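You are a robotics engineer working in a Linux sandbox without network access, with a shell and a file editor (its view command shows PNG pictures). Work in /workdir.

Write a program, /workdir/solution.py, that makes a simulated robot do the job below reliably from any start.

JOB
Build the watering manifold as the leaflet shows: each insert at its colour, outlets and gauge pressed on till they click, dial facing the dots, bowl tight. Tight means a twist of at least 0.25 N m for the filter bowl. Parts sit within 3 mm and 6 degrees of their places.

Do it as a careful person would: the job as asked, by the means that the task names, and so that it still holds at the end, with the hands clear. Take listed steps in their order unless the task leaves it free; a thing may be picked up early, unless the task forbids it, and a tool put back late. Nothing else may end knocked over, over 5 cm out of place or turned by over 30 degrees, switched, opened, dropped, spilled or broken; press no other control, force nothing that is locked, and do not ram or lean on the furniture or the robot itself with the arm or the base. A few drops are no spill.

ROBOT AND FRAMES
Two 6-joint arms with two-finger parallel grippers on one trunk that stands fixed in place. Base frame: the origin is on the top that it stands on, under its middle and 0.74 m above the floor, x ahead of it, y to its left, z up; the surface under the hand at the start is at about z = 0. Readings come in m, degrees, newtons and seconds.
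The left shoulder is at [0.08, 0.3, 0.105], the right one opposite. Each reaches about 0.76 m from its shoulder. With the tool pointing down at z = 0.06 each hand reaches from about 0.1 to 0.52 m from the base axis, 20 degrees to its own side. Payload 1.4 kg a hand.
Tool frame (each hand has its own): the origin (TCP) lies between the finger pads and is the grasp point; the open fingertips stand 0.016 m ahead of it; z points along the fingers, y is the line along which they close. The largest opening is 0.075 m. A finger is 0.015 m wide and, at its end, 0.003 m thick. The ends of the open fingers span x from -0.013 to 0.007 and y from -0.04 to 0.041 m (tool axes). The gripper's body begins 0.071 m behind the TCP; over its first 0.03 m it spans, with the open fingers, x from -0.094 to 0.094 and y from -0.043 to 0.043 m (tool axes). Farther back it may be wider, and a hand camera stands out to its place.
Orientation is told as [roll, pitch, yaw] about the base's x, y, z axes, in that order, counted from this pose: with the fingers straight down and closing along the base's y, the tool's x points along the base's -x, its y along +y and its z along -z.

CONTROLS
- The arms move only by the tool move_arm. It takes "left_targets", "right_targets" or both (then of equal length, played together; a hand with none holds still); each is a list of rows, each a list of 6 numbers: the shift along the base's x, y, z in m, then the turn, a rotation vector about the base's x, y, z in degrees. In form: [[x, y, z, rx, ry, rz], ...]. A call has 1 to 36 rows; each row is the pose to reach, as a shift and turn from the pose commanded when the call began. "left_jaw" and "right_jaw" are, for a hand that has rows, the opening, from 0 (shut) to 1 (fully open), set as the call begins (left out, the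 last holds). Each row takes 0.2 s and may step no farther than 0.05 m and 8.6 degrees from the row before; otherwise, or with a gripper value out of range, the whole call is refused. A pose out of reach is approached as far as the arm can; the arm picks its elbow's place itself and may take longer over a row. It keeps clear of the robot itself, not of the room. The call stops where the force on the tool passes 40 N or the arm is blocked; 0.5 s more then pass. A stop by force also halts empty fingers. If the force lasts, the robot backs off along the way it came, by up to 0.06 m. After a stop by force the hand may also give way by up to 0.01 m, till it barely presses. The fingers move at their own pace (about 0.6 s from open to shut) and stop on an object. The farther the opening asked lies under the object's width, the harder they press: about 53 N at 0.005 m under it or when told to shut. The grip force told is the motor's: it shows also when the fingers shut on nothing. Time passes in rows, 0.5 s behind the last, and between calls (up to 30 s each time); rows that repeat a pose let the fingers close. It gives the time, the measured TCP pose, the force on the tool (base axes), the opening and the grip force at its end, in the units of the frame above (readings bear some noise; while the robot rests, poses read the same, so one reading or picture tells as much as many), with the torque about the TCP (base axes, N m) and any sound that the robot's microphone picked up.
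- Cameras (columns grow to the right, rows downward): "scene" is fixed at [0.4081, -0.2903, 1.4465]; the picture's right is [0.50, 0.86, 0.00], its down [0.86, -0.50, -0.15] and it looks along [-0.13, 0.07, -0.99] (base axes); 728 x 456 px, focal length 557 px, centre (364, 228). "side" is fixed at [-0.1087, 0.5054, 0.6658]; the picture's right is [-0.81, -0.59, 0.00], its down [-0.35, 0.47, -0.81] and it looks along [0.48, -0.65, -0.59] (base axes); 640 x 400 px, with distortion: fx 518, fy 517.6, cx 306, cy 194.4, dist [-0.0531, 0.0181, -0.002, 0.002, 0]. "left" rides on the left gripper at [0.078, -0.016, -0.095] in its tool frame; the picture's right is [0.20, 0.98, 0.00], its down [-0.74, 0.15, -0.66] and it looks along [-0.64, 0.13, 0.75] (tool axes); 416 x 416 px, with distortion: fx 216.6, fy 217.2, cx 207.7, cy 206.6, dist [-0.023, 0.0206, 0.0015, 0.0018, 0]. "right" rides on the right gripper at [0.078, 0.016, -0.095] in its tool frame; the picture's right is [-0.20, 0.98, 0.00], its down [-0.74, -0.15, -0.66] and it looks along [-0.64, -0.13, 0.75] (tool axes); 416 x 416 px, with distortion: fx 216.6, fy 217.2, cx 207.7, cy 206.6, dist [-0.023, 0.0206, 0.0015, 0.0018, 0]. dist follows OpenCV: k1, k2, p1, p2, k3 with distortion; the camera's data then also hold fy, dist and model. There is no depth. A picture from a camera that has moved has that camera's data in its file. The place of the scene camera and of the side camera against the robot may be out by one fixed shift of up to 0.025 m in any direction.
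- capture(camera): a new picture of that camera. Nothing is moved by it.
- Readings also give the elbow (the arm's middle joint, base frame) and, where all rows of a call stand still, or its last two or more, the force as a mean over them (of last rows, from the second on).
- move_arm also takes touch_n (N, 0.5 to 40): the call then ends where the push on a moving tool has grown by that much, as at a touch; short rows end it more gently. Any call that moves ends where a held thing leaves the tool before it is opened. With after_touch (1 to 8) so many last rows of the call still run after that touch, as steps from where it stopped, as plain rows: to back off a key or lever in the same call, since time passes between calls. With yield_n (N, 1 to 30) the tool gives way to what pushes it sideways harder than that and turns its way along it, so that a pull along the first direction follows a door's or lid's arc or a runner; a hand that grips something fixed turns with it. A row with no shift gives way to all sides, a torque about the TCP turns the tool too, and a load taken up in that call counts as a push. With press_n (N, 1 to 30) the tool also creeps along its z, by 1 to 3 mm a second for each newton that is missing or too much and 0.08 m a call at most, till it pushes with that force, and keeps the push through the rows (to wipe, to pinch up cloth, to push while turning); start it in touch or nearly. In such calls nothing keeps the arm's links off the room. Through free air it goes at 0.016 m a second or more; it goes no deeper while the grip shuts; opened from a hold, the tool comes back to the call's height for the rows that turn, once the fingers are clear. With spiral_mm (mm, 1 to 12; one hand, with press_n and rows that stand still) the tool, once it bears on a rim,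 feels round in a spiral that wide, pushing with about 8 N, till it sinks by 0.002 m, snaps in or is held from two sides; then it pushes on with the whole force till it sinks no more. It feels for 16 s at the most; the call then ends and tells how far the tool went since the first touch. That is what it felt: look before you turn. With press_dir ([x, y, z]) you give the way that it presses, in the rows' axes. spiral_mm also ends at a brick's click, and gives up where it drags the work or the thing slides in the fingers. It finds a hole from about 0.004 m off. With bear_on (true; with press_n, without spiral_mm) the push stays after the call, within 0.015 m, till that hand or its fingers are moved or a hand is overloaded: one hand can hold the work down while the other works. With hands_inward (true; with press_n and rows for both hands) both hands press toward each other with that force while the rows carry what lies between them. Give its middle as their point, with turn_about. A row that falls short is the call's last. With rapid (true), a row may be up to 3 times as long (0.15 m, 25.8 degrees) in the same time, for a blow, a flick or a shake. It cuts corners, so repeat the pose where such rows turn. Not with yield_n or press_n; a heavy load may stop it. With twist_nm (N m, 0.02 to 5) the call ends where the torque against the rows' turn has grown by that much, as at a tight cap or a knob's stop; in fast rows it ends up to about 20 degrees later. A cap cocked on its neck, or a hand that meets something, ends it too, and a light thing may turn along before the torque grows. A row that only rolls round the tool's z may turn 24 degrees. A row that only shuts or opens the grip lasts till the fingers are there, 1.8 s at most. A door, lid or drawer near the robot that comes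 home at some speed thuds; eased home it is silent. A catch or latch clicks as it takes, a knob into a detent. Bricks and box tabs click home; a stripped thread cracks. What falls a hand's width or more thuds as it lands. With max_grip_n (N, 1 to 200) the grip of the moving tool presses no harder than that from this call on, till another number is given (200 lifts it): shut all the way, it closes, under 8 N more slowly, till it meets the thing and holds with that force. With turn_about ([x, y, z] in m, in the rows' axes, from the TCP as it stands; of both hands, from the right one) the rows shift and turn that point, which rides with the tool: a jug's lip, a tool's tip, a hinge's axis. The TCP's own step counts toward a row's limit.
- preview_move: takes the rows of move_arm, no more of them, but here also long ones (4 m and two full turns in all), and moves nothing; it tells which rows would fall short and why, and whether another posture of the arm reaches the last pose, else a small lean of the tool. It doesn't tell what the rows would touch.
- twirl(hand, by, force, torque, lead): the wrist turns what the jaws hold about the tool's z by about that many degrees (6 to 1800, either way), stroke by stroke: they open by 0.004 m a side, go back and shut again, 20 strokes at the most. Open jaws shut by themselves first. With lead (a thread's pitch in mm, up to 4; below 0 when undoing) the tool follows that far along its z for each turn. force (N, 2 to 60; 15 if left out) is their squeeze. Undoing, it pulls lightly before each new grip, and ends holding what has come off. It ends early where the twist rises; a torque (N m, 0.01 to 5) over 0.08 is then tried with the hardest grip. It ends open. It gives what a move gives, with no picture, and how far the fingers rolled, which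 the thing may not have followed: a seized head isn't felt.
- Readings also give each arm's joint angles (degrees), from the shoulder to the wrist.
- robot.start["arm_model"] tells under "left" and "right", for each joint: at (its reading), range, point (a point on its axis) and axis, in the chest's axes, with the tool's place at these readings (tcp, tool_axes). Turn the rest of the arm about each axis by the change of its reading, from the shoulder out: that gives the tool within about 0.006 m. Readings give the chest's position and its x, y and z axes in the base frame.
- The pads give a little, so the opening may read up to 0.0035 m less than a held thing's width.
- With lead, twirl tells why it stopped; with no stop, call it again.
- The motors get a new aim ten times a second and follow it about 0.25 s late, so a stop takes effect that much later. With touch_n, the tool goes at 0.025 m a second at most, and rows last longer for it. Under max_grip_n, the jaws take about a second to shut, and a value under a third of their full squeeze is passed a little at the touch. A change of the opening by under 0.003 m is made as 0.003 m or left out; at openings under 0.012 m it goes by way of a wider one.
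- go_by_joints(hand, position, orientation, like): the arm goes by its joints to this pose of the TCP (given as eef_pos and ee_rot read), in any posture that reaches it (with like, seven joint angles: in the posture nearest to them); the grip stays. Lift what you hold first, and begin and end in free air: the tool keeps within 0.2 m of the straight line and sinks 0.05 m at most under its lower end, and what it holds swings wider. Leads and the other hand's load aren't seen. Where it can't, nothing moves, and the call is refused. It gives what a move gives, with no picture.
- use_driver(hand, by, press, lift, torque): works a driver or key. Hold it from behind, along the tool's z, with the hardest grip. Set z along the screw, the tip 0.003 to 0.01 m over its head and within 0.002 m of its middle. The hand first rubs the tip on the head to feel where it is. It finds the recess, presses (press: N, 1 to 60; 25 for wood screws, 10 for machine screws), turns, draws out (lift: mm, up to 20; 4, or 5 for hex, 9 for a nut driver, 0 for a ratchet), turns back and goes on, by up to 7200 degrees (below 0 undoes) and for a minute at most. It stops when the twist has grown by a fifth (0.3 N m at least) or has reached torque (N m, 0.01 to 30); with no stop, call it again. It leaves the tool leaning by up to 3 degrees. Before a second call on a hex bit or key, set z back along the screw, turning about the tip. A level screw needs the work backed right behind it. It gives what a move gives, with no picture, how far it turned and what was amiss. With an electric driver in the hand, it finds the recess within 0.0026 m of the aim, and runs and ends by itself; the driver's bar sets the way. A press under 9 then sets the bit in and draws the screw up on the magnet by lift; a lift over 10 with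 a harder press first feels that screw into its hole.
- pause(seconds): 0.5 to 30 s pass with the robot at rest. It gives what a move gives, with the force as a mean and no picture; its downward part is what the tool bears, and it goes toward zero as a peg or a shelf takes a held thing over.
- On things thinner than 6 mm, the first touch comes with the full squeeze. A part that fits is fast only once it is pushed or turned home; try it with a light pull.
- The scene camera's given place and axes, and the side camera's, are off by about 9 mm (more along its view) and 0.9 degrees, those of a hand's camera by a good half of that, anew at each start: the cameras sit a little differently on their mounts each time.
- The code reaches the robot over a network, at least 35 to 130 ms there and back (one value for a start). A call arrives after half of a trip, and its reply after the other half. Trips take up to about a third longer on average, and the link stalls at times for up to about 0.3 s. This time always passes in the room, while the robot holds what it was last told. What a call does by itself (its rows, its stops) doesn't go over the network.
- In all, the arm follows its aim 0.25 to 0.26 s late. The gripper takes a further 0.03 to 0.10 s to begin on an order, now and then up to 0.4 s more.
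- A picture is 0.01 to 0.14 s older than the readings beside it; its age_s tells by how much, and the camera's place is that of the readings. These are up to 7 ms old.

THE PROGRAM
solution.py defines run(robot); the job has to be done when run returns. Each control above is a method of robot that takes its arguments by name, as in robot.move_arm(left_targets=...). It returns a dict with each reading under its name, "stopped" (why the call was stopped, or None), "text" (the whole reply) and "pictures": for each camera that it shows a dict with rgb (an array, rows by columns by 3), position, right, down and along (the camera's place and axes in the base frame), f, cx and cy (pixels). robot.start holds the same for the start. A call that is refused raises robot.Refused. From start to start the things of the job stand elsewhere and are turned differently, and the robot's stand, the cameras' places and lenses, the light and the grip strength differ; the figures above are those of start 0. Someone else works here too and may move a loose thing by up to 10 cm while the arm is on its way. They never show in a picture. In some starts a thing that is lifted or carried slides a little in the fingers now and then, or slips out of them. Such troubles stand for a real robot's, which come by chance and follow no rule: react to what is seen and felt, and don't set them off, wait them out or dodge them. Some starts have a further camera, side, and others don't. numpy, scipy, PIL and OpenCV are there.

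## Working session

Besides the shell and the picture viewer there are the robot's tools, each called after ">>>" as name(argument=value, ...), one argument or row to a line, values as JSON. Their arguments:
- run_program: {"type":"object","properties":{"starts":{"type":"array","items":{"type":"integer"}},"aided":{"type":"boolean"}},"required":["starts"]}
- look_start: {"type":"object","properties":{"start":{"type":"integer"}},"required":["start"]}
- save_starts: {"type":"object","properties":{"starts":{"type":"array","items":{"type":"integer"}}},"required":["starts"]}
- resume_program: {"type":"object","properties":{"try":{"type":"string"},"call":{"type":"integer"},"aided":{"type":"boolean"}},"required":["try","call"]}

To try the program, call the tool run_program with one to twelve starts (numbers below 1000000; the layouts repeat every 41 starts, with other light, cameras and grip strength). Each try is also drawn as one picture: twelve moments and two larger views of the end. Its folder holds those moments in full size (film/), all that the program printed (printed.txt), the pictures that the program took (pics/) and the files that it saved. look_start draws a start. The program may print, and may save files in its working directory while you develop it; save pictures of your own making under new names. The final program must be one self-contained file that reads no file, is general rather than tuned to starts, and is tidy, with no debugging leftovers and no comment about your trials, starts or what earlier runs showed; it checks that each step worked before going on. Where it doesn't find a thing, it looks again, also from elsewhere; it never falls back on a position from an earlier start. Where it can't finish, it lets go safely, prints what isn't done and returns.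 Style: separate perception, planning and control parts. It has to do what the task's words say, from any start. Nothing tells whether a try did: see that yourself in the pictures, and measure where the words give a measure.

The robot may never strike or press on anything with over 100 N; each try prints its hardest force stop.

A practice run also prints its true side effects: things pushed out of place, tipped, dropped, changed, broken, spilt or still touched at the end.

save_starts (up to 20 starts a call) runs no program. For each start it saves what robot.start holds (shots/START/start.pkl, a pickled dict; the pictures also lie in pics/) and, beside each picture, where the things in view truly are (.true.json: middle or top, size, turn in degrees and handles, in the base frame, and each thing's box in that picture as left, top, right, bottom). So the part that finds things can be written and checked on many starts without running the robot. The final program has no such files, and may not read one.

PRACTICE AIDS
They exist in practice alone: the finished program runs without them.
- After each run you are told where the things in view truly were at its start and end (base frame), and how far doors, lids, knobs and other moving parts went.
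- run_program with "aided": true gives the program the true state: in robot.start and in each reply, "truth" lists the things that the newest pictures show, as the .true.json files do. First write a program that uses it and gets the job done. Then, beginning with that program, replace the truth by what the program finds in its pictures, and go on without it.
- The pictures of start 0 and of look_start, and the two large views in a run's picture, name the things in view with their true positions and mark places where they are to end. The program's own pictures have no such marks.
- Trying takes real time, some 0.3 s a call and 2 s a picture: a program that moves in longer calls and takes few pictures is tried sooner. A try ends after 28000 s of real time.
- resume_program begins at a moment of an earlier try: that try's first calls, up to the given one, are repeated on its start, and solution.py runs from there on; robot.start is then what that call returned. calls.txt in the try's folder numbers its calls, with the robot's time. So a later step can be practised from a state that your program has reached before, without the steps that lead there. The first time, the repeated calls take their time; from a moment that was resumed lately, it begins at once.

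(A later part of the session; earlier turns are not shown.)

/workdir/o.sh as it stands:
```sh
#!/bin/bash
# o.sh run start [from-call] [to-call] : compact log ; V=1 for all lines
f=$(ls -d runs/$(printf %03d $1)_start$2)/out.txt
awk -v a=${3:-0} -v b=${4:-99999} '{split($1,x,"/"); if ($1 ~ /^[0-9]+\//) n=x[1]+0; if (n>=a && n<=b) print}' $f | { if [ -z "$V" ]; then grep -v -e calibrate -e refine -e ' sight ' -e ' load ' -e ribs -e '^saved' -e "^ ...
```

```bash
cd /workdir; ./o.sh 29 3 | sed -n '/===== filter screen/,/===== filter bowl/p' | grep -v agreement; echo; ./o.sh 29 3 | sed -n '/===== gauge/,$p' | grep -v agreement; echo;  ./o.sh 29 22 | sed -n '/===== filter screen/,/===== filter bowl/p' | grep -v agreement; ./o.sh 29 22 | sed -n '/===== gauge/,$p' | grep -v agreement
```

```text
666/940s ===== filter screen
669/946s fetch [409.6 197.8 35.] 0.0681 3.79 ((r -42 0)) [36.5 0 51.6] 37
673/954s pregrasp [3.2 -0.5 0.5 -0.2 0.3 -0.8] 155 0.838
676/957s reached [0 0.] [0 -0.6 -1.5 0.1 0 -0.1] [1.3 1.7 0.1]
677/959s gripped 23.7
680/961s deliver 3.72 ((r -44 0))
703/984s lowered [-0.4 1.1 -1.1] [-0.1 -1.2 4.9]
706/986s fastened [-0.2 -0.6 -0.4]
710/990s verify filter screen [1.8 -2.8 -0.5 -3.4 -1.8 -2.5] 119 0.838 ((screen [342 -55 77.] 0 -85) (ring [342 -54 45.] 0 144))
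713/995s verify filter screen [0.1 0.5 -0.7 0.4 -0.4 19.1] 72 0.791 ((screen [342 -55 77.] 0 -85) (ring [342 -54 45.] 0 144))
713/995s ===== filter bowl

919/1310s ===== gauge
923/1322s dial -0.96 0.0036620037
923/1322s fetch [436.4 -41.9 9.4] 90 16.9 ((r 70 90) (r -58 0) (r -24 0)) [-43.3 0 25.4] 57
927/1335s pregrasp [0.3 0.7 -2.6 0.2 0.1 -1.] 95.2 0.78
935/1342s reached [0 0.] [1.2 -1 1.3 -0.3 0 -0.9] [2 0.8 3.2]
936/1344s gripped 43
939/1346s deliver 16.5 ((r 72 90) (r -58 0) (r -24 0))
948/1363s set down [-0.1 0.6 -2 0.1 0.1 0.1] [0 -2 3.3]
950/1365s fetch [190 -500 9.8] 90 12.2 ((r -58 0) (r -24 0)) [39.2 0 36.3] 57
954/1376s pregrasp [-3.6 0.9 -0.4 0.1 -0.3 2.7] 101 0.697
957/1380s reached [0 0.] [-0.4 0.3 -1.2 0.2 0.4 0.1] [1.1 1.5 -0.1]
958/1381s gripped 42.4
961/1384s deliver 11.8 ((r -63 0) (r -24 0))
982/1410s lowered [-2.3 1.8 13.6] [1.3 -1.2 3.5]
985/1412s fastened [-2.1 2.8 14.3]
gauge: it doesn't go in
985/1412s SETBACK it doesn't go in
986/1414s deliver 16.4 ((r -68 90) (r -58 0) (r -24 0))
995/1431s set down [0.4 0.3 -1.7 -0.3 0 0.2] [0.8 0.6 0.7]
997/1434s fetch [90 -540 9.8] 90 12.1 ((r -58 0) (r -24 0)) [39.2 0 36.3] 57
1001/1439s pregrasp [2.1 0.5 -0.2 0.2 -0.2 3.4] 108 0.755
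1004/1443s reached [0 0.] [0.3 0.4 0.1 -0.1 0 -0.1] [0.8 1.3 2.2]
1005/1444s gripped 42.6
1008/1447s deliver 11.9 ((r -63 0) (r -24 0))
1031/1474s lowered [0.2 1.2 1.2] [-2.2 -1.3 2.5]
1034/1476s fastened [0.6 -1.4 2.]
1036/1479s fetch [338 -123.4 78.3] 0 3.85 ((r -24 0)) [17.3 0 51.1] 33
1040/1486s pregrasp [-0.1 -1.3 0 0 0.1 -2.1] 46 0.687
1043/1490s reached [0 0.] [0.5 -0.3 1.5 -0.4 0 -0.4] [2.2 2 1.]
1044/1491s gripped 19.1
1048/1495s deliver 2.91 ((r -25 0))
1066/1516s lowered [-0.1 1.7 13.7] [-0.2 -0.7 5.3]
1069/1520s push 16 [1.7 0.3 11.5] 0.749 [-1.4 -1.2 16.7]
1072/1523s fastened [0.2 2.4 13.6]
gauge: it doesn't go in
1072/1523s SETBACK it doesn't go in
1073/1524s deliver 2.99 ((r -25 0))
1089/1540s lowered [-1.4 -0.7 2.] [1.8 0.4 6.]
 # 1092 move_arm {'heard': 'snap'}
1092/1544s push 16 [0.3 -2.1 -1.2] 0.95 [-0.8 -1.7 16.]
1100/1554s dial 0.746 0.045301627
1100/1554s verify gauge [-0.7 -0.3 0.8 -0.5 0.6 1.2] 86 0.647 ((gauge [342 -120 79.] 0 -89))
The manifold is built.
END 1102 1559.1 156.946485237

570/787s ===== filter screen
574/792s fetch [164.9 -217.2 35.] 0.337 2.36 ((r 0 0)) [-1 0 52.] 37
579/801s pregrasp [-0.3 1.3 0.3 0.4 -0.1 0.2] 124 0.939
582/804s reached [0 0.] [0.4 0 -0.1 -0.3 0.4 0.] [1 0.3 1.8]
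583/806s gripped 22.6
586/808s deliver 2.16 ((r 1 0))
602/824s lowered [0.1 -0.8 0.2] [2.5 0.7 5.2]
605/825s fastened [1.5 -3.1 0.4]
610/830s verify filter screen [-0.2 0.6 -0.7 0.7 0.5 -0.2] 98 0.916 ((screen [342 -155 77.] 0 -75) (ring [341 -155 45.] 0 -90))
610/830s ===== filter bowl
778/1077s ===== gauge
782/1087s dial -0.952 0.001568457
782/1087s dial -0.951 0.0015684995
782/1087s fetch [515.5 -249.5 9.5] 89.9 16.2 ((r -110 90) (r -58 0) (r -24 0)) [41.3 0 -5.4] 57
786/1096s pregrasp [2.3 -4.7 -2.2 -1 0.6 -0.] 95 0.591
792/1101s reached [0 0.] [0.7 -0.5 0.9 0.1 -0.4 -0.9] [-1.9 0 0.9]
793/1102s gripped 42.6
796/1105s deliver 15.8 ((r -110 90) (r -58 0) (r -24 0))
804/1118s set down [0.1 1.3 2.7 0.2 0.2 -0.4] [-1.2 0.6 2.7]
806/1120s fetch [170 -500 9.8] 90 11.7 ((r -58 0) (r -24 0)) [39.2 0 36.3] 57
810/1126s pregrasp [-2.2 0.2 -3.1 0 -0.3 1.4] 107 0.775
813/1129s reached [0 0.] [-0.4 0 0.1 0.1 0.2 -0.2] [-0.3 -0.9 3.3]
814/1131s gripped 42.6
817/1133s deliver 11.5 ((r -65 0) (r -24 0))
836/1154s lowered [0.1 0.9 11.] [0.9 -0.7 1.6]
839/1156s fastened [-0.2 0.6 11.1]
gauge: it doesn't go in
839/1156s SETBACK it doesn't go in
840/1157s deliver 11.3 ((r -56 0) (r -24 0))
858/1172s lowered [-3 3.8 -0.3] [-1.6 0.2 5.1]
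861/1174s fastened [-2.7 3.1 -0.1]
863/1177s fetch [340.9 -215.9 78.3] 0 3.43 ((r -24 0)) [17.3 0 51.1] 33
868/1185s pregrasp [1.4 -2.5 0.2 0 0.2 0.6] 40 0.656
870/1188s reached [0 0.] [0.1 0.4 2 -0.2 -0.1 0.3] [1.3 1.5 0.]
871/1189s gripped 19.1
875/1192s deliver 2.84 ((r -22 0))
889/1210s lowered [1.8 -0.4 11.9] [0.6 1 6.3]
892/1213s push 16 [1.5 -1.7 10.7] 0.588 [0.6 -1 18.]
893/1215s push 22 [1.7 -3.7 8.5] 0.845 [-0.2 0.2 22.9]
894/1216s push 28 [2.3 -4.7 5.5] 1.35 [-0.2 -0.1 28.1]
895/1217s push 34 [-7.8 -6.2 -1.3] 2.03 [-0.4 3.7 28.3]
 # 896 move_arm {'stopped': 'stopped in row 1 (right hand): the force on the tool passed its limit at 40 N (the readings are from after the stop); the commanded pose is n
gauge: the right arm was stopped in row 1 (right hand): the force on the tool passed its limit at 40 N (the readings are from after the stop); the commanded pose is now t
896/1218s SETBACK the right arm was stopped in row 1 (right hand): the force on the tool passed its limit at 40 N (the readings are from after the stop); the commanded po
897/1219s deliver 3.51 ((r -14 0))
921/1240s lowered [-3.7 -0.7 -2.4] [0.8 0.5 1.8]
924/1243s push 16 [-1.1 -10.3 -17.8] 3.08 [1.2 0.4 18.]
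925/1244s push 22 [-0.6 -11.4 -18.9] 3.29 [-0.6 0.1 23.9]
926/1246s push 28 [-0.2 -13 -22.8] 3.81 [-0.1 0.1 26.1]
927/1247s push 34 [0 -13.1 -23.3] 3.84 [0.1 -0.2 36.7]
930/1249s fastened [-0.9 -9.3 -15.]
 # 935 move_arm {'heard': 'thud'}
937/1259s dial 0.727 0.051194083
937/1259s verify gauge [-0.4 -0.1 -3.5 -0.1 -0.2 -8.5] 24 0.183 ()
940/1264s dial 0.554 0.0031312432
940/1264s verify gauge [0.4 -0.1 -1 -0.9 0.1 174.4] 7 0.0538 ()
gauge: it isn't seen in its place
940/1264s SETBACK it isn't seen in its place
946/1271s verify gauge [0.8 1.6 10.6 1.4 -2.4 66.4] 23.3 0.332 ()
949/1276s dial 0.57 0.0038253607
949/1276s verify gauge [0.4 -0.1 -1.3 -1 0 175.8] 11 0.0859 ()
955/1290s dial -0.966 0.0016330805
955/1290s fetch [193.4 -301.9 9.6] 90 16.9 ((r -90 90) (r -58 0) (r -24 0)) [44 0 10.] 57
959/1300s pregrasp [1.2 0.5 -1.5 0.2 -0.9 -0.] 112 0.69
962/1304s reached [1.7 -1.1] [0.1 -0.3 0.5 0 -0.2 -0.1] [0 0.7 1.2]
963/1305s gripped 42.6
966/1308s deliver 15.8 ((r -88 90) (r -58 0) (r -24 0))
975/1324s set down [-0.3 0.5 -3.7 0.2 0.1 -0.1] [0.7 -0.1 2.4]
977/1326s fetch [170 -500 9.8] 90 11.7 ((r -58 0) (r -24 0)) [39.2 0 36.3] 57
981/1331s pregrasp [1 3 -2.6 0.4 -0.8 0.9] 114 0.832
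984/1334s reached [0 0.] [-0.4 0.6 0.1 0.3 0.1 0.1] [-0.9 0.2 0.9]
985/1336s gripped 42.9
988/1338s deliver 11.3 ((r -61 0) (r -24 0))
1007/1360s lowered [-1.2 1.8 2.] [-3.3 -1.1 6.6]
1011/1362s fastened [0.8 -0.8 1.8]
1013/1365s fetch [340.9 -215.9 78.3] 0 3.45 ((r -24 0)) [17.3 0 51.1] 33
1018/1373s pregrasp [1.8 -2.2 0.4 0 -0.1 -0.2] 39 0.639
1020/1376s reached [0 0.] [0.4 0.3 -0.4 -0.1 0.1 0.1] [0.4 1.3 1.]
1021/1377s gripped 19.4
1024/1379s deliver 2.92 ((r -24 0))
1038/1396s lowered [0.9 -0.3 3.3] [0.6 0.4 5.3]
 # 1041 move_arm {'heard': 'snap'}
1041/1400s push 16 [2.2 -1.6 0.7] 1.24 [0.1 -0.7 17.7]
1049/1410s dial 0.745 0.04613248
1049/1410s verify gauge [1.6 -0.3 1.2 -0.6 -2.1 2.7] 98 0.731 ((gauge [342 -220 79.] 0 -87))
The manifold is built.
END 1051 1414.5 148.839410751
```

```bash
cd /workdir; cat > t23.py <<'E'
import re,glob,sys
run=sys.argv[1];want=sys.argv[2]
for f in sorted(glob.glob('runs/%03d_*/out.txt'%int(run))):
    seat=None;row=None
    for l in open(f,errors='ignore'):
        l=re.sub(' +',' ',l.strip()).replace('[ ','[')
        w=l.split(' ')
        if len(w)<2: continue
        if w[1]=='=====': seat=' '.join(w[2:])
        if seat and want in seat:
            if w[1]=='deliver': ch=l[l.index('(('):]
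            if w[1]=='load': load=' '.join(w[-3:-1])
            if w[1]=='aligned': al=l[l.index('['):l.index(']')].split()[:2]
            if w[1]=='lowered':
                if row: print(row)
                row='%s %s %s al%s ld(%s) low%s'%(f.split('start')[1].split('/')[0],w[0].split('/')[0],ch,' '.join(al),load,l[l.index('['):l.index(']')+1])
            if w[1]=='fastened' and row: row+=' fast'+l[l.index('['):]
            if w[1]=='SETBACK' and row: row+=' MISS'
            if 'snap' in l and row: row+=' snap'
    if row: print(row)
E
python3 t23.py 29 gauge; echo; python3 t23.py 29 screen; echo; python3 t23.py 29 insert | grep -c .;  python3 t23.py 29 insert | grep MISS; python3 t23.py 29 outlet | grep -c .;  python3 t23.py 29 outlet | grep MISS
```

```text
0 928 ((r -60 0)) al[-0.3 -0. ld(103 0.387) low[-1.3 1.1 1.9] snap
14 954 ((l 56 0) (r -12 0)) al[1. -0.6 ld(73.6 0.775) low[-0. -5.6 15.9] fast[0.9 -7. 15.6] MISS
14 972 ((l 52 0) (r -12 0)) al[0.2 -0.3 ld(69.1 0.727) low[-1.5 -0.8 5.3] fast[-0.2 0.2 4.5]
14 1014 ((r -13 0)) al[0.2 0.1 ld(49.1 0.45) low[-1.3 0.9 5.1] fast[-1.5 0.2 5.1] MISS MISS MISS MISS MISS MISS MISS MISS MISS MISS MISS MISS MISS MISS MISS MISS MISS MISS MISS MISS MISS
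19 882 ((r -63 0) (r -24 0)) al[-0.3 -1.8 ld(59.4 0.675) low[-0.5 0.6 11.8] fast[-0.6 0. 10.4] MISS
19 901 ((r -56 0) (r -24 0)) al[-0.4 0.3 ld(61.3 0.697) low[-0.8 1.7 12. ] fast[-1. 1.3 12.2] MISS
19 924 ((r -57 0) (r -24 0)) al[0.8 -0.4 ld(67 0.753) low[-0.7 1.7 2.4] fast[-0.6 -1.9 3.1]
19 960 ((r -25 0)) al[-0.2 0.9 ld(80 0.544) low[-2.2 -0.3 7.3] snap
22 836 ((r -65 0) (r -24 0)) al[-0.3 -0.7 ld(64.4 0.762) low[0.1 0.9 11. ] fast[-0.2 0.6 11.1] MISS
22 858 ((r -56 0) (r -24 0)) al[-0.1 0.7 ld(62.4 0.738) low[-3. 3.8 -0.3] fast[-2.7 3.1 -0.1]
22 889 ((r -22 0)) al[0.2 0.6 ld(79 0.506) low[1.8 -0.4 11.9] MISS
22 921 ((r -14 0)) al[-0. 0.7 ld(65 0.451) low[-3.7 -0.7 -2.4] fast[-0.9 -9.3 -15. ] MISS
22 1007 ((r -61 0) (r -24 0)) al[-0.1 0.2 ld(61.2 0.724) low[-1.2 1.8 2. ] fast[0.8 -0.8 1.8]
22 1038 ((r -24 0)) al[-0.1 -0.6 ld(86 0.566) low[0.9 -0.3 3.3] snap
25 908 ((r -62 0) (r -24 0)) al[-0.2 -1. ld(62.7 0.731) low[-0.2 0.3 11.5] fast[-3.5 5.3 8.5] MISS
25 926 ((r -55 0) (r -24 0)) al[-0.3 -0.4 ld(61.9 0.721) low[0.2 1.7 12.5] fast[-0.5 2.1 13. ] MISS
25 951 ((r -55 0) (r -24 0)) al[0.7 0.7 ld(60.9 0.718) low[-0.3 0.6 1.8] fast[0.7 -4.8 2.7]
25 984 ((r -25 0)) al[-0.4 -0. ld(92 0.554) low[-2. -0.5 0.6] snap
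26 899 ((r -24 0)) al[0. -0.1 ld(107 0.743) low[-0.2 -0.6 11.8] snap
3 982 ((r -63 0) (r -24 0)) al[0.1 -0. ld(67.8 0.556) low[-2.3 1.8 13.6] fast[-2.1 2.8 14.3] MISS
3 1031 ((r -63 0) (r -24 0)) al[0.1 -1. ld(65.8 0.73) low[0.2 1.2 1.2] fast[0.6 -1.4 2. ]
3 1066 ((r -25 0)) al[-0.2 -0.2 ld(87 0.473) low[-0.1 1.7 13.7] fast[0.2 2.4 13.6] MISS
3 1089 ((r -25 0)) al[-0.2 -0.3 ld(82 0.427) low[-1.4 -0.7 2. ] snap
30 891 ((r -64 0) (r -24 0)) al[-1.3 -0.3 ld(75.4 0.802) low[-1.8 0.2 -0.4] fast[8.9 -1.7 0.7]
30 922 ((r -25 0)) al[0.2 0.2 ld(91 0.587) low[-1. -0.8 11.7] snap
36 1046 ((r -63 0) (r -24 0)) al[-0.1 -0.4 ld(61.6 0.729) low[-1.5 1.8 0.1] fast[-0.2 -5.7 0.8]
36 1078 ((r -24 0)) al[-0.5 0.1 ld(74 0.433) low[-0.7 0.3 0.9] snap
37 836 ((r -64 0) (r -24 0)) al[0.3 -0. ld(52.9 0.545) low[-1.6 0. 2.6] fast[2.5 0.1 3.4]
37 870 ((r -27 0)) al[-0.5 0.4 ld(87 0.494) low[2.9 0.6 13.6] fast[2.4 0.6 13.8] MISS
37 892 ((r -24 0)) al[-0.2 0.4 ld(75 0.429) low[-1.2 0. 11.7] snap
5 859 ((r -1 0) (r 0 0)) al[0.1 0.2 ld(63.2 0.596) low[-0.5 -0.3 1.1] fast[-0.7 -0.4 2.2]
5 892 ((r -1 0)) al[0.3 0.3 ld(66.5 0.7) low[0.3 -1. 1.3] snap
7 881 ((r -62 0) (r -24 0)) al[-0.5 -0.4 ld(61.4 0.735) low[0.9 0.9 1.7] fast[1.5 0.8 2.7] MISS
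7 932 ((r 0 0) (r -24 0)) al[0.7 0.3 ld(80 0.727) low[0. 0.6 0.2] fast[1.8 -7.9 -0.1]
7 969 ((r -26 0)) al[-0.5 0.3 ld(102 0.729) low[0.5 -0.7 2.5] snap

0 650 ((r -12 0)) al[-0. -0.3 ld(112 0.718) low[1.3 -1.1 -0.1] fast[2.7 -4.1 -0.1]
14 750 ((r -12 0)) al[0. -0.3 ld(128 0.795) low[-0.2 -0.9 0.3] fast[-1.9 -4.2 0.3]
19 639 ((r 0 0)) al[-0.3 0.3 ld(138 0.817) low[1. -2.5 17.9] fast[1. -2.8 18.1] MISS
19 664 ((r 0 0)) al[0.5 -0.3 ld(132 0.786) low[0. 0.7 -0.3] fast[1.6 -1.8 0.2]
22 602 ((r 1 0)) al[0.6 -0. ld(136 0.861) low[0.1 -0.8 0.2] fast[1.5 -3.1 0.4]
25 666 ((r -12 0)) al[-0. -0.5 ld(135 0.849) low[0.4 -0.7 -0.3] fast[0. 0.2 -0.1]
26 699 ((r -24 0)) al[0.2 -0.1 ld(154 0.87) low[0.8 0.2 0.7] fast[2.9 -3.3 0.8]
3 703 ((r -44 0)) al[0.1 -0.1 ld(168 0.853) low[-0.4 1.1 -1.1] fast[-0.2 -0.6 -0.4]
30 665 ((r 12 0)) al[-0.3 -0.5 ld(93 0.664) low[-1.4 -0.6 -1.4] fast[1.3 0.4 0.7]
36 787 ((r -12 0)) al[-0.3 -0.2 ld(121 0.776) low[0.4 -1.2 0. ] fast[0.3 -0.5 0.1]
37 629 ((r -12 0)) al[-0.2 -0.4 ld(131 0.814) low[1.5 -0.1 0.6] fast[3.4 -3.5 -0.2]
5 581 ((r -12 0)) al[-0.5 -0.1 ld(131 0.829) low[0.2 -0.9 13.4] fast[-0.1 -0.7 14.8] MISS
5 596 ((r -12 0)) al[0.4 0.5 ld(126 0.797) low[-1. 0. 18.1] fast[-0.5 -0.2 18. ] MISS
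5 621 ((r -12 0)) al[-0.5 0.1 ld(131 0.829) low[0.9 -0.6 0.6] fast[0.6 -0.8 1.1]
7 615 ((r 0 0)) al[0.2 -0.1 ld(117 0.745) low[1. 0.7 15.7] fast[0.9 0.3 15.8] MISS
7 637 ((r -1 0)) al[0.4 0.1 ld(118 0.752) low[-0.6 0.8 -0.3] fast[1.8 -2. 0.1]

63
22 160 ((r 0 0)) al[-0.4 0.2 ld(34 0.618) low[-0.1 0.3 10.7] fast[-0.5 -0.9 1.3] MISS MISS MISS
26 61 ((r -23 0)) al[-0. -0. ld(53 0.803) low[-0.2 0.7 10. ] fast[0.1 -0.4 0.3] MISS
26 196 ((r 46 0)) al[-0.2 -0.1 ld(39 0.722) low[-2. 3.1 6.4] fast[-2.2 3.1 6.5] MISS
3 134 ((r 53 0)) al[0.5 0.3 ld(48 0.857) low[1. 2.8 7.8] fast[1.4 3.1 8.1] MISS
36 175 ((r 46 0)) al[-0.1 0.7 ld(39 0.709) low[-1.4 4. 8.3] fast[-0.9 3.6 8.9] MISS
61
36 510 ((r 40 0)) al[-0.4 -0.1 ld(27 0.293) low[-1. 4. 31.6] fast[-0.8 3.4 31.1] MISS
```

```bash
cd /workdir; cat m.py; ls runs/029_start19 | grep -e load | tail -24 | tr '\n' ' '; V=1 ./o.sh 29 19 860 930 | grep -v agreement
```

```text
# m.py run[:start] k k kf ...   (suffix f = full frame)
import sys
from d2 import *
ims=[];names=[];n=len(sys.argv)-2;cols=min(n,4 if n<=12 else 6);px=390 if n<=12 else 260
if n<=2: px=640
for k in sys.argv[2:]:
    v,th=loadshot(sys.argv[1],k.rstrip('f'));ims.append(drawn(v,th,px/v.size[1]) if k[-1]=='f' else zoom(v,th,px));names.append(v.name)
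mont(ims,'v/a.png',cols,1,names)
p134_load.jpg p134_load.pkl p135_load.jpg p135_load.pkl p136_load.jpg p136_load.pkl p137_load.jpg p137_load.pkl p138_load.jpg p138_load.pkl p139_load.jpg p139_load.pkl p140_load.jpg p140_load.pkl p141_load.jpg p141_load.pkl p143_load.jpg p143_load.pkl p144_load.jpg p144_load.pkl p145_load.jpg p145_load.pkl p146_load.jpg p146_load.pkl 860/1159s gripped 42.6
863/1162s load [-1.2 -0.2 3 -0.3 4.7 0.7] 151 0.827 42.6
863/1162s deliver 11.3 ((r -63 0) (r -24 0))
866/1171s load [0.8 0.5 -0.3 0.5 -2.3 0.8] 70.5 0.801 42.6
866/1171s sight None
869/1173s load [0.9 0.6 -0.3 0 -1.6 0.5] 64.3 0.731 42.6
869/1173s sight None
876/1179s load [0.9 0.5 -0.3 0.2 -2.1 0.6] 59.4 0.675 42.6
876/1179s sight None
880/1182s aligned [-0.3 -1.8 -0.9 0.1 0 -0.1]
882/1184s lowered [-0.5 0.6 11.8] [-3.8 -0.1 5.2]
885/1186s load [0.8 0.5 -0.3 0.3 -1.9 0.7] 58.8 0.668 42.6
885/1186s sight None
885/1186s fastened [-0.6 0 10.4]
gauge: it doesn't go in
885/1186s SETBACK it doesn't go in
886/1188s deliver 11.2 ((r -56 0) (r -24 0))
889/1191s load [0.8 0.5 -0.3 0.3 -2.1 0.8] 64.1 0.728 42.6
889/1191s sight None
892/1193s load [0.9 0.5 -0.4 0.3 -2.2 0.8] 72.1 0.81 42.6
892/1193s sight None
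899/1198s load [0.8 0.4 -0.3 0.4 -2 0.8] 61.3 0.697 42.6
899/1198s sight None
899/1198s aligned [-0.4 0.3 0.5 -0.2 0.1 -0.]
901/1201s lowered [-0.8 1.7 12.] [-5.5 -1.8 7.4]
904/1203s load [0.7 0.5 -0.1 0 -0.9 0.5] 59.4 0.667 42.6
904/1203s sight None
904/1203s fastened [-1 1.3 12.2]
gauge: it doesn't go in
904/1203s SETBACK it doesn't go in
905/1204s deliver 11.2 ((r -57 0) (r -24 0))
908/1208s load [0.8 0.5 -0.3 0.2 -1.5 0.7] 69.5 0.781 42.6
908/1208s sight None
911/1210s load [0.9 0.5 -0.4 0.2 -1.1 0.7] 71.6 0.796 42.6
911/1210s sight None
915/1213s load [0.5 0.4 0.1 0.1 -2 0.6] 67 0.753 42.6
915/1213s sight None
919/1216s aligned [0.8 -0.4 -0.5 0.1 -0.6 -0.2]
924/1221s lowered [-0.7 1.7 2.4] [-6.8 -0.7 8.3]
927/1223s load [-0.5 0.1 2.4 -3 8.2 1.] 56.3 0.476 42.6
927/1223s sight None
927/1223s fastened [-0.6 -1.9 3.1]
929/1226s fetch [353.4 -222.4 78.3] 0 3.48 ((r -24 0)) [17.3 0 51.1] 33
```

```bash
cd /workdir; ./py m.py 29:19 134f 136f 137f 138f 141f 144f 146f 150f
```

```text
Traceback (most recent call last):
  File "/workdir/m.py", line 7, in <module>
    v,th=loadshot(sys.argv[1],k.rstrip('f'));ims.append(drawn(v,th,px/v.size[1]) if k[-1]=='f' else zoom(v,th,px));names.append(v.name)
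         ~~~~~~~~^^^^^^^^^^^^^^^^^^^^^^^^^^^
  File "/workdir/d2.py", line 48, in loadshot
    f=glob.glob(rundir(r)+'/p%03d_*.pkl'%int(k))[0];p,pose,things,tr,n=pickle.load(open(f,'rb'));v=View(p,pose);v.name=f.split('/')[-1][:-4];v.n=n;v.truth=tr;return v,things
      ~~~~~~~~~~~~~~~~~~~~~~~~~~~~~~~~~~~~~~~~~~^^^
IndexError: list index out of range
```

View /workdir/v/a.png

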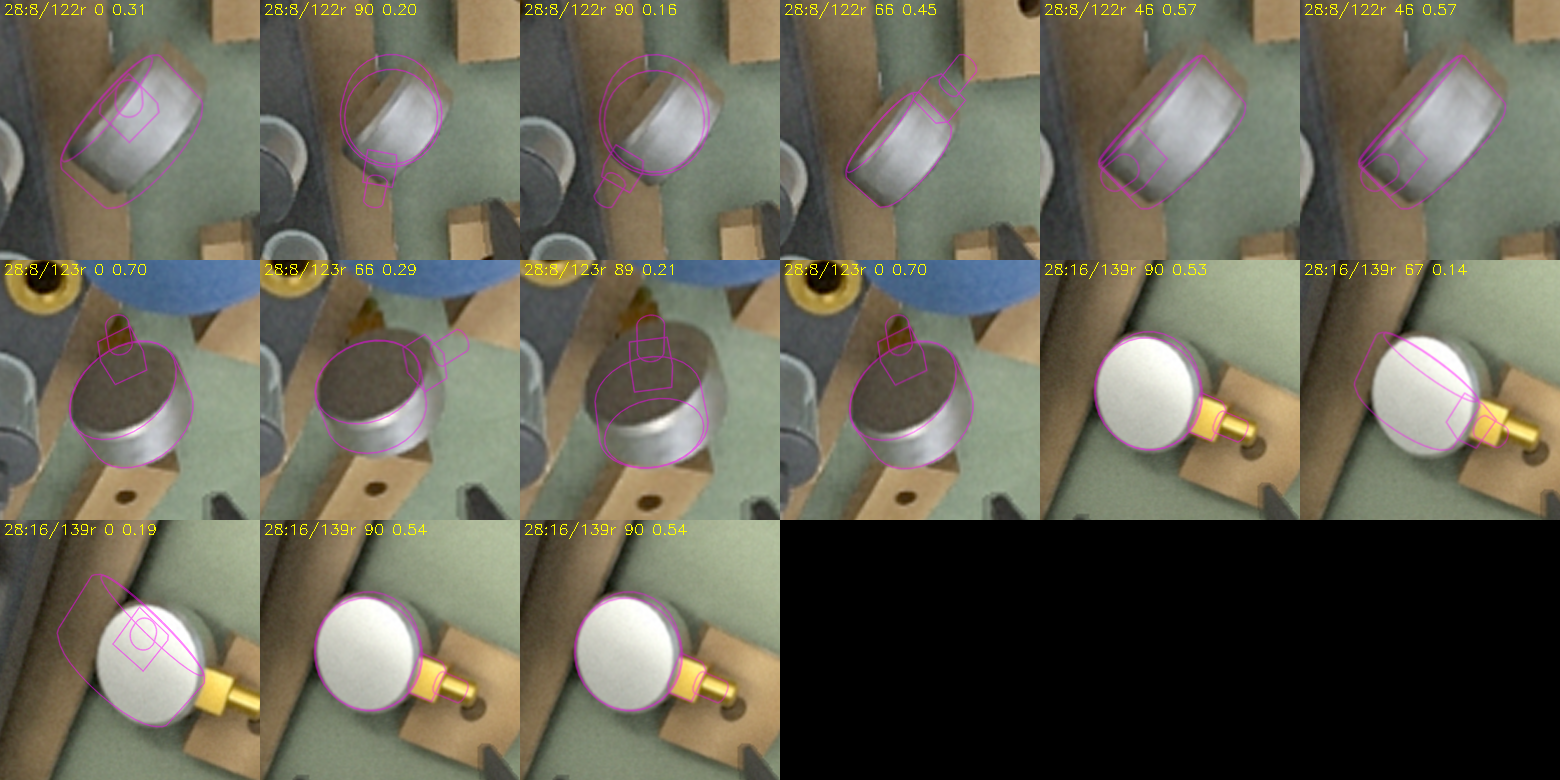

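```bash
cd /workdir; ls runs/029_start19/*.jpg | tail -28 | xargs -n1 basename | tr '\n' ' '; ./py m.py 29:19 130f 131f 133f 134f 137f 141f 142f 146f
```

```text
p120_load.jpg p121_load.jpg p122_load.jpg p123_verify.jpg p124_inspect_gauge.jpg p125_pregrasp.jpg p126_load.jpg p127_load.jpg p128_pregrasp.jpg p129_load.jpg p130_load.jpg p131_load.jpg p132_load.jpg p133_load.jpg p134_load.jpg p135_load.jpg p136_load.jpg p137_load.jpg p138_load.jpg p139_load.jpg p140_load.jpg p141_load.jpg p142_pregrasp.jpg p143_load.jpg p144_load.jpg p145_load.jpg p146_load.jpg p147_verify.jpg 
```

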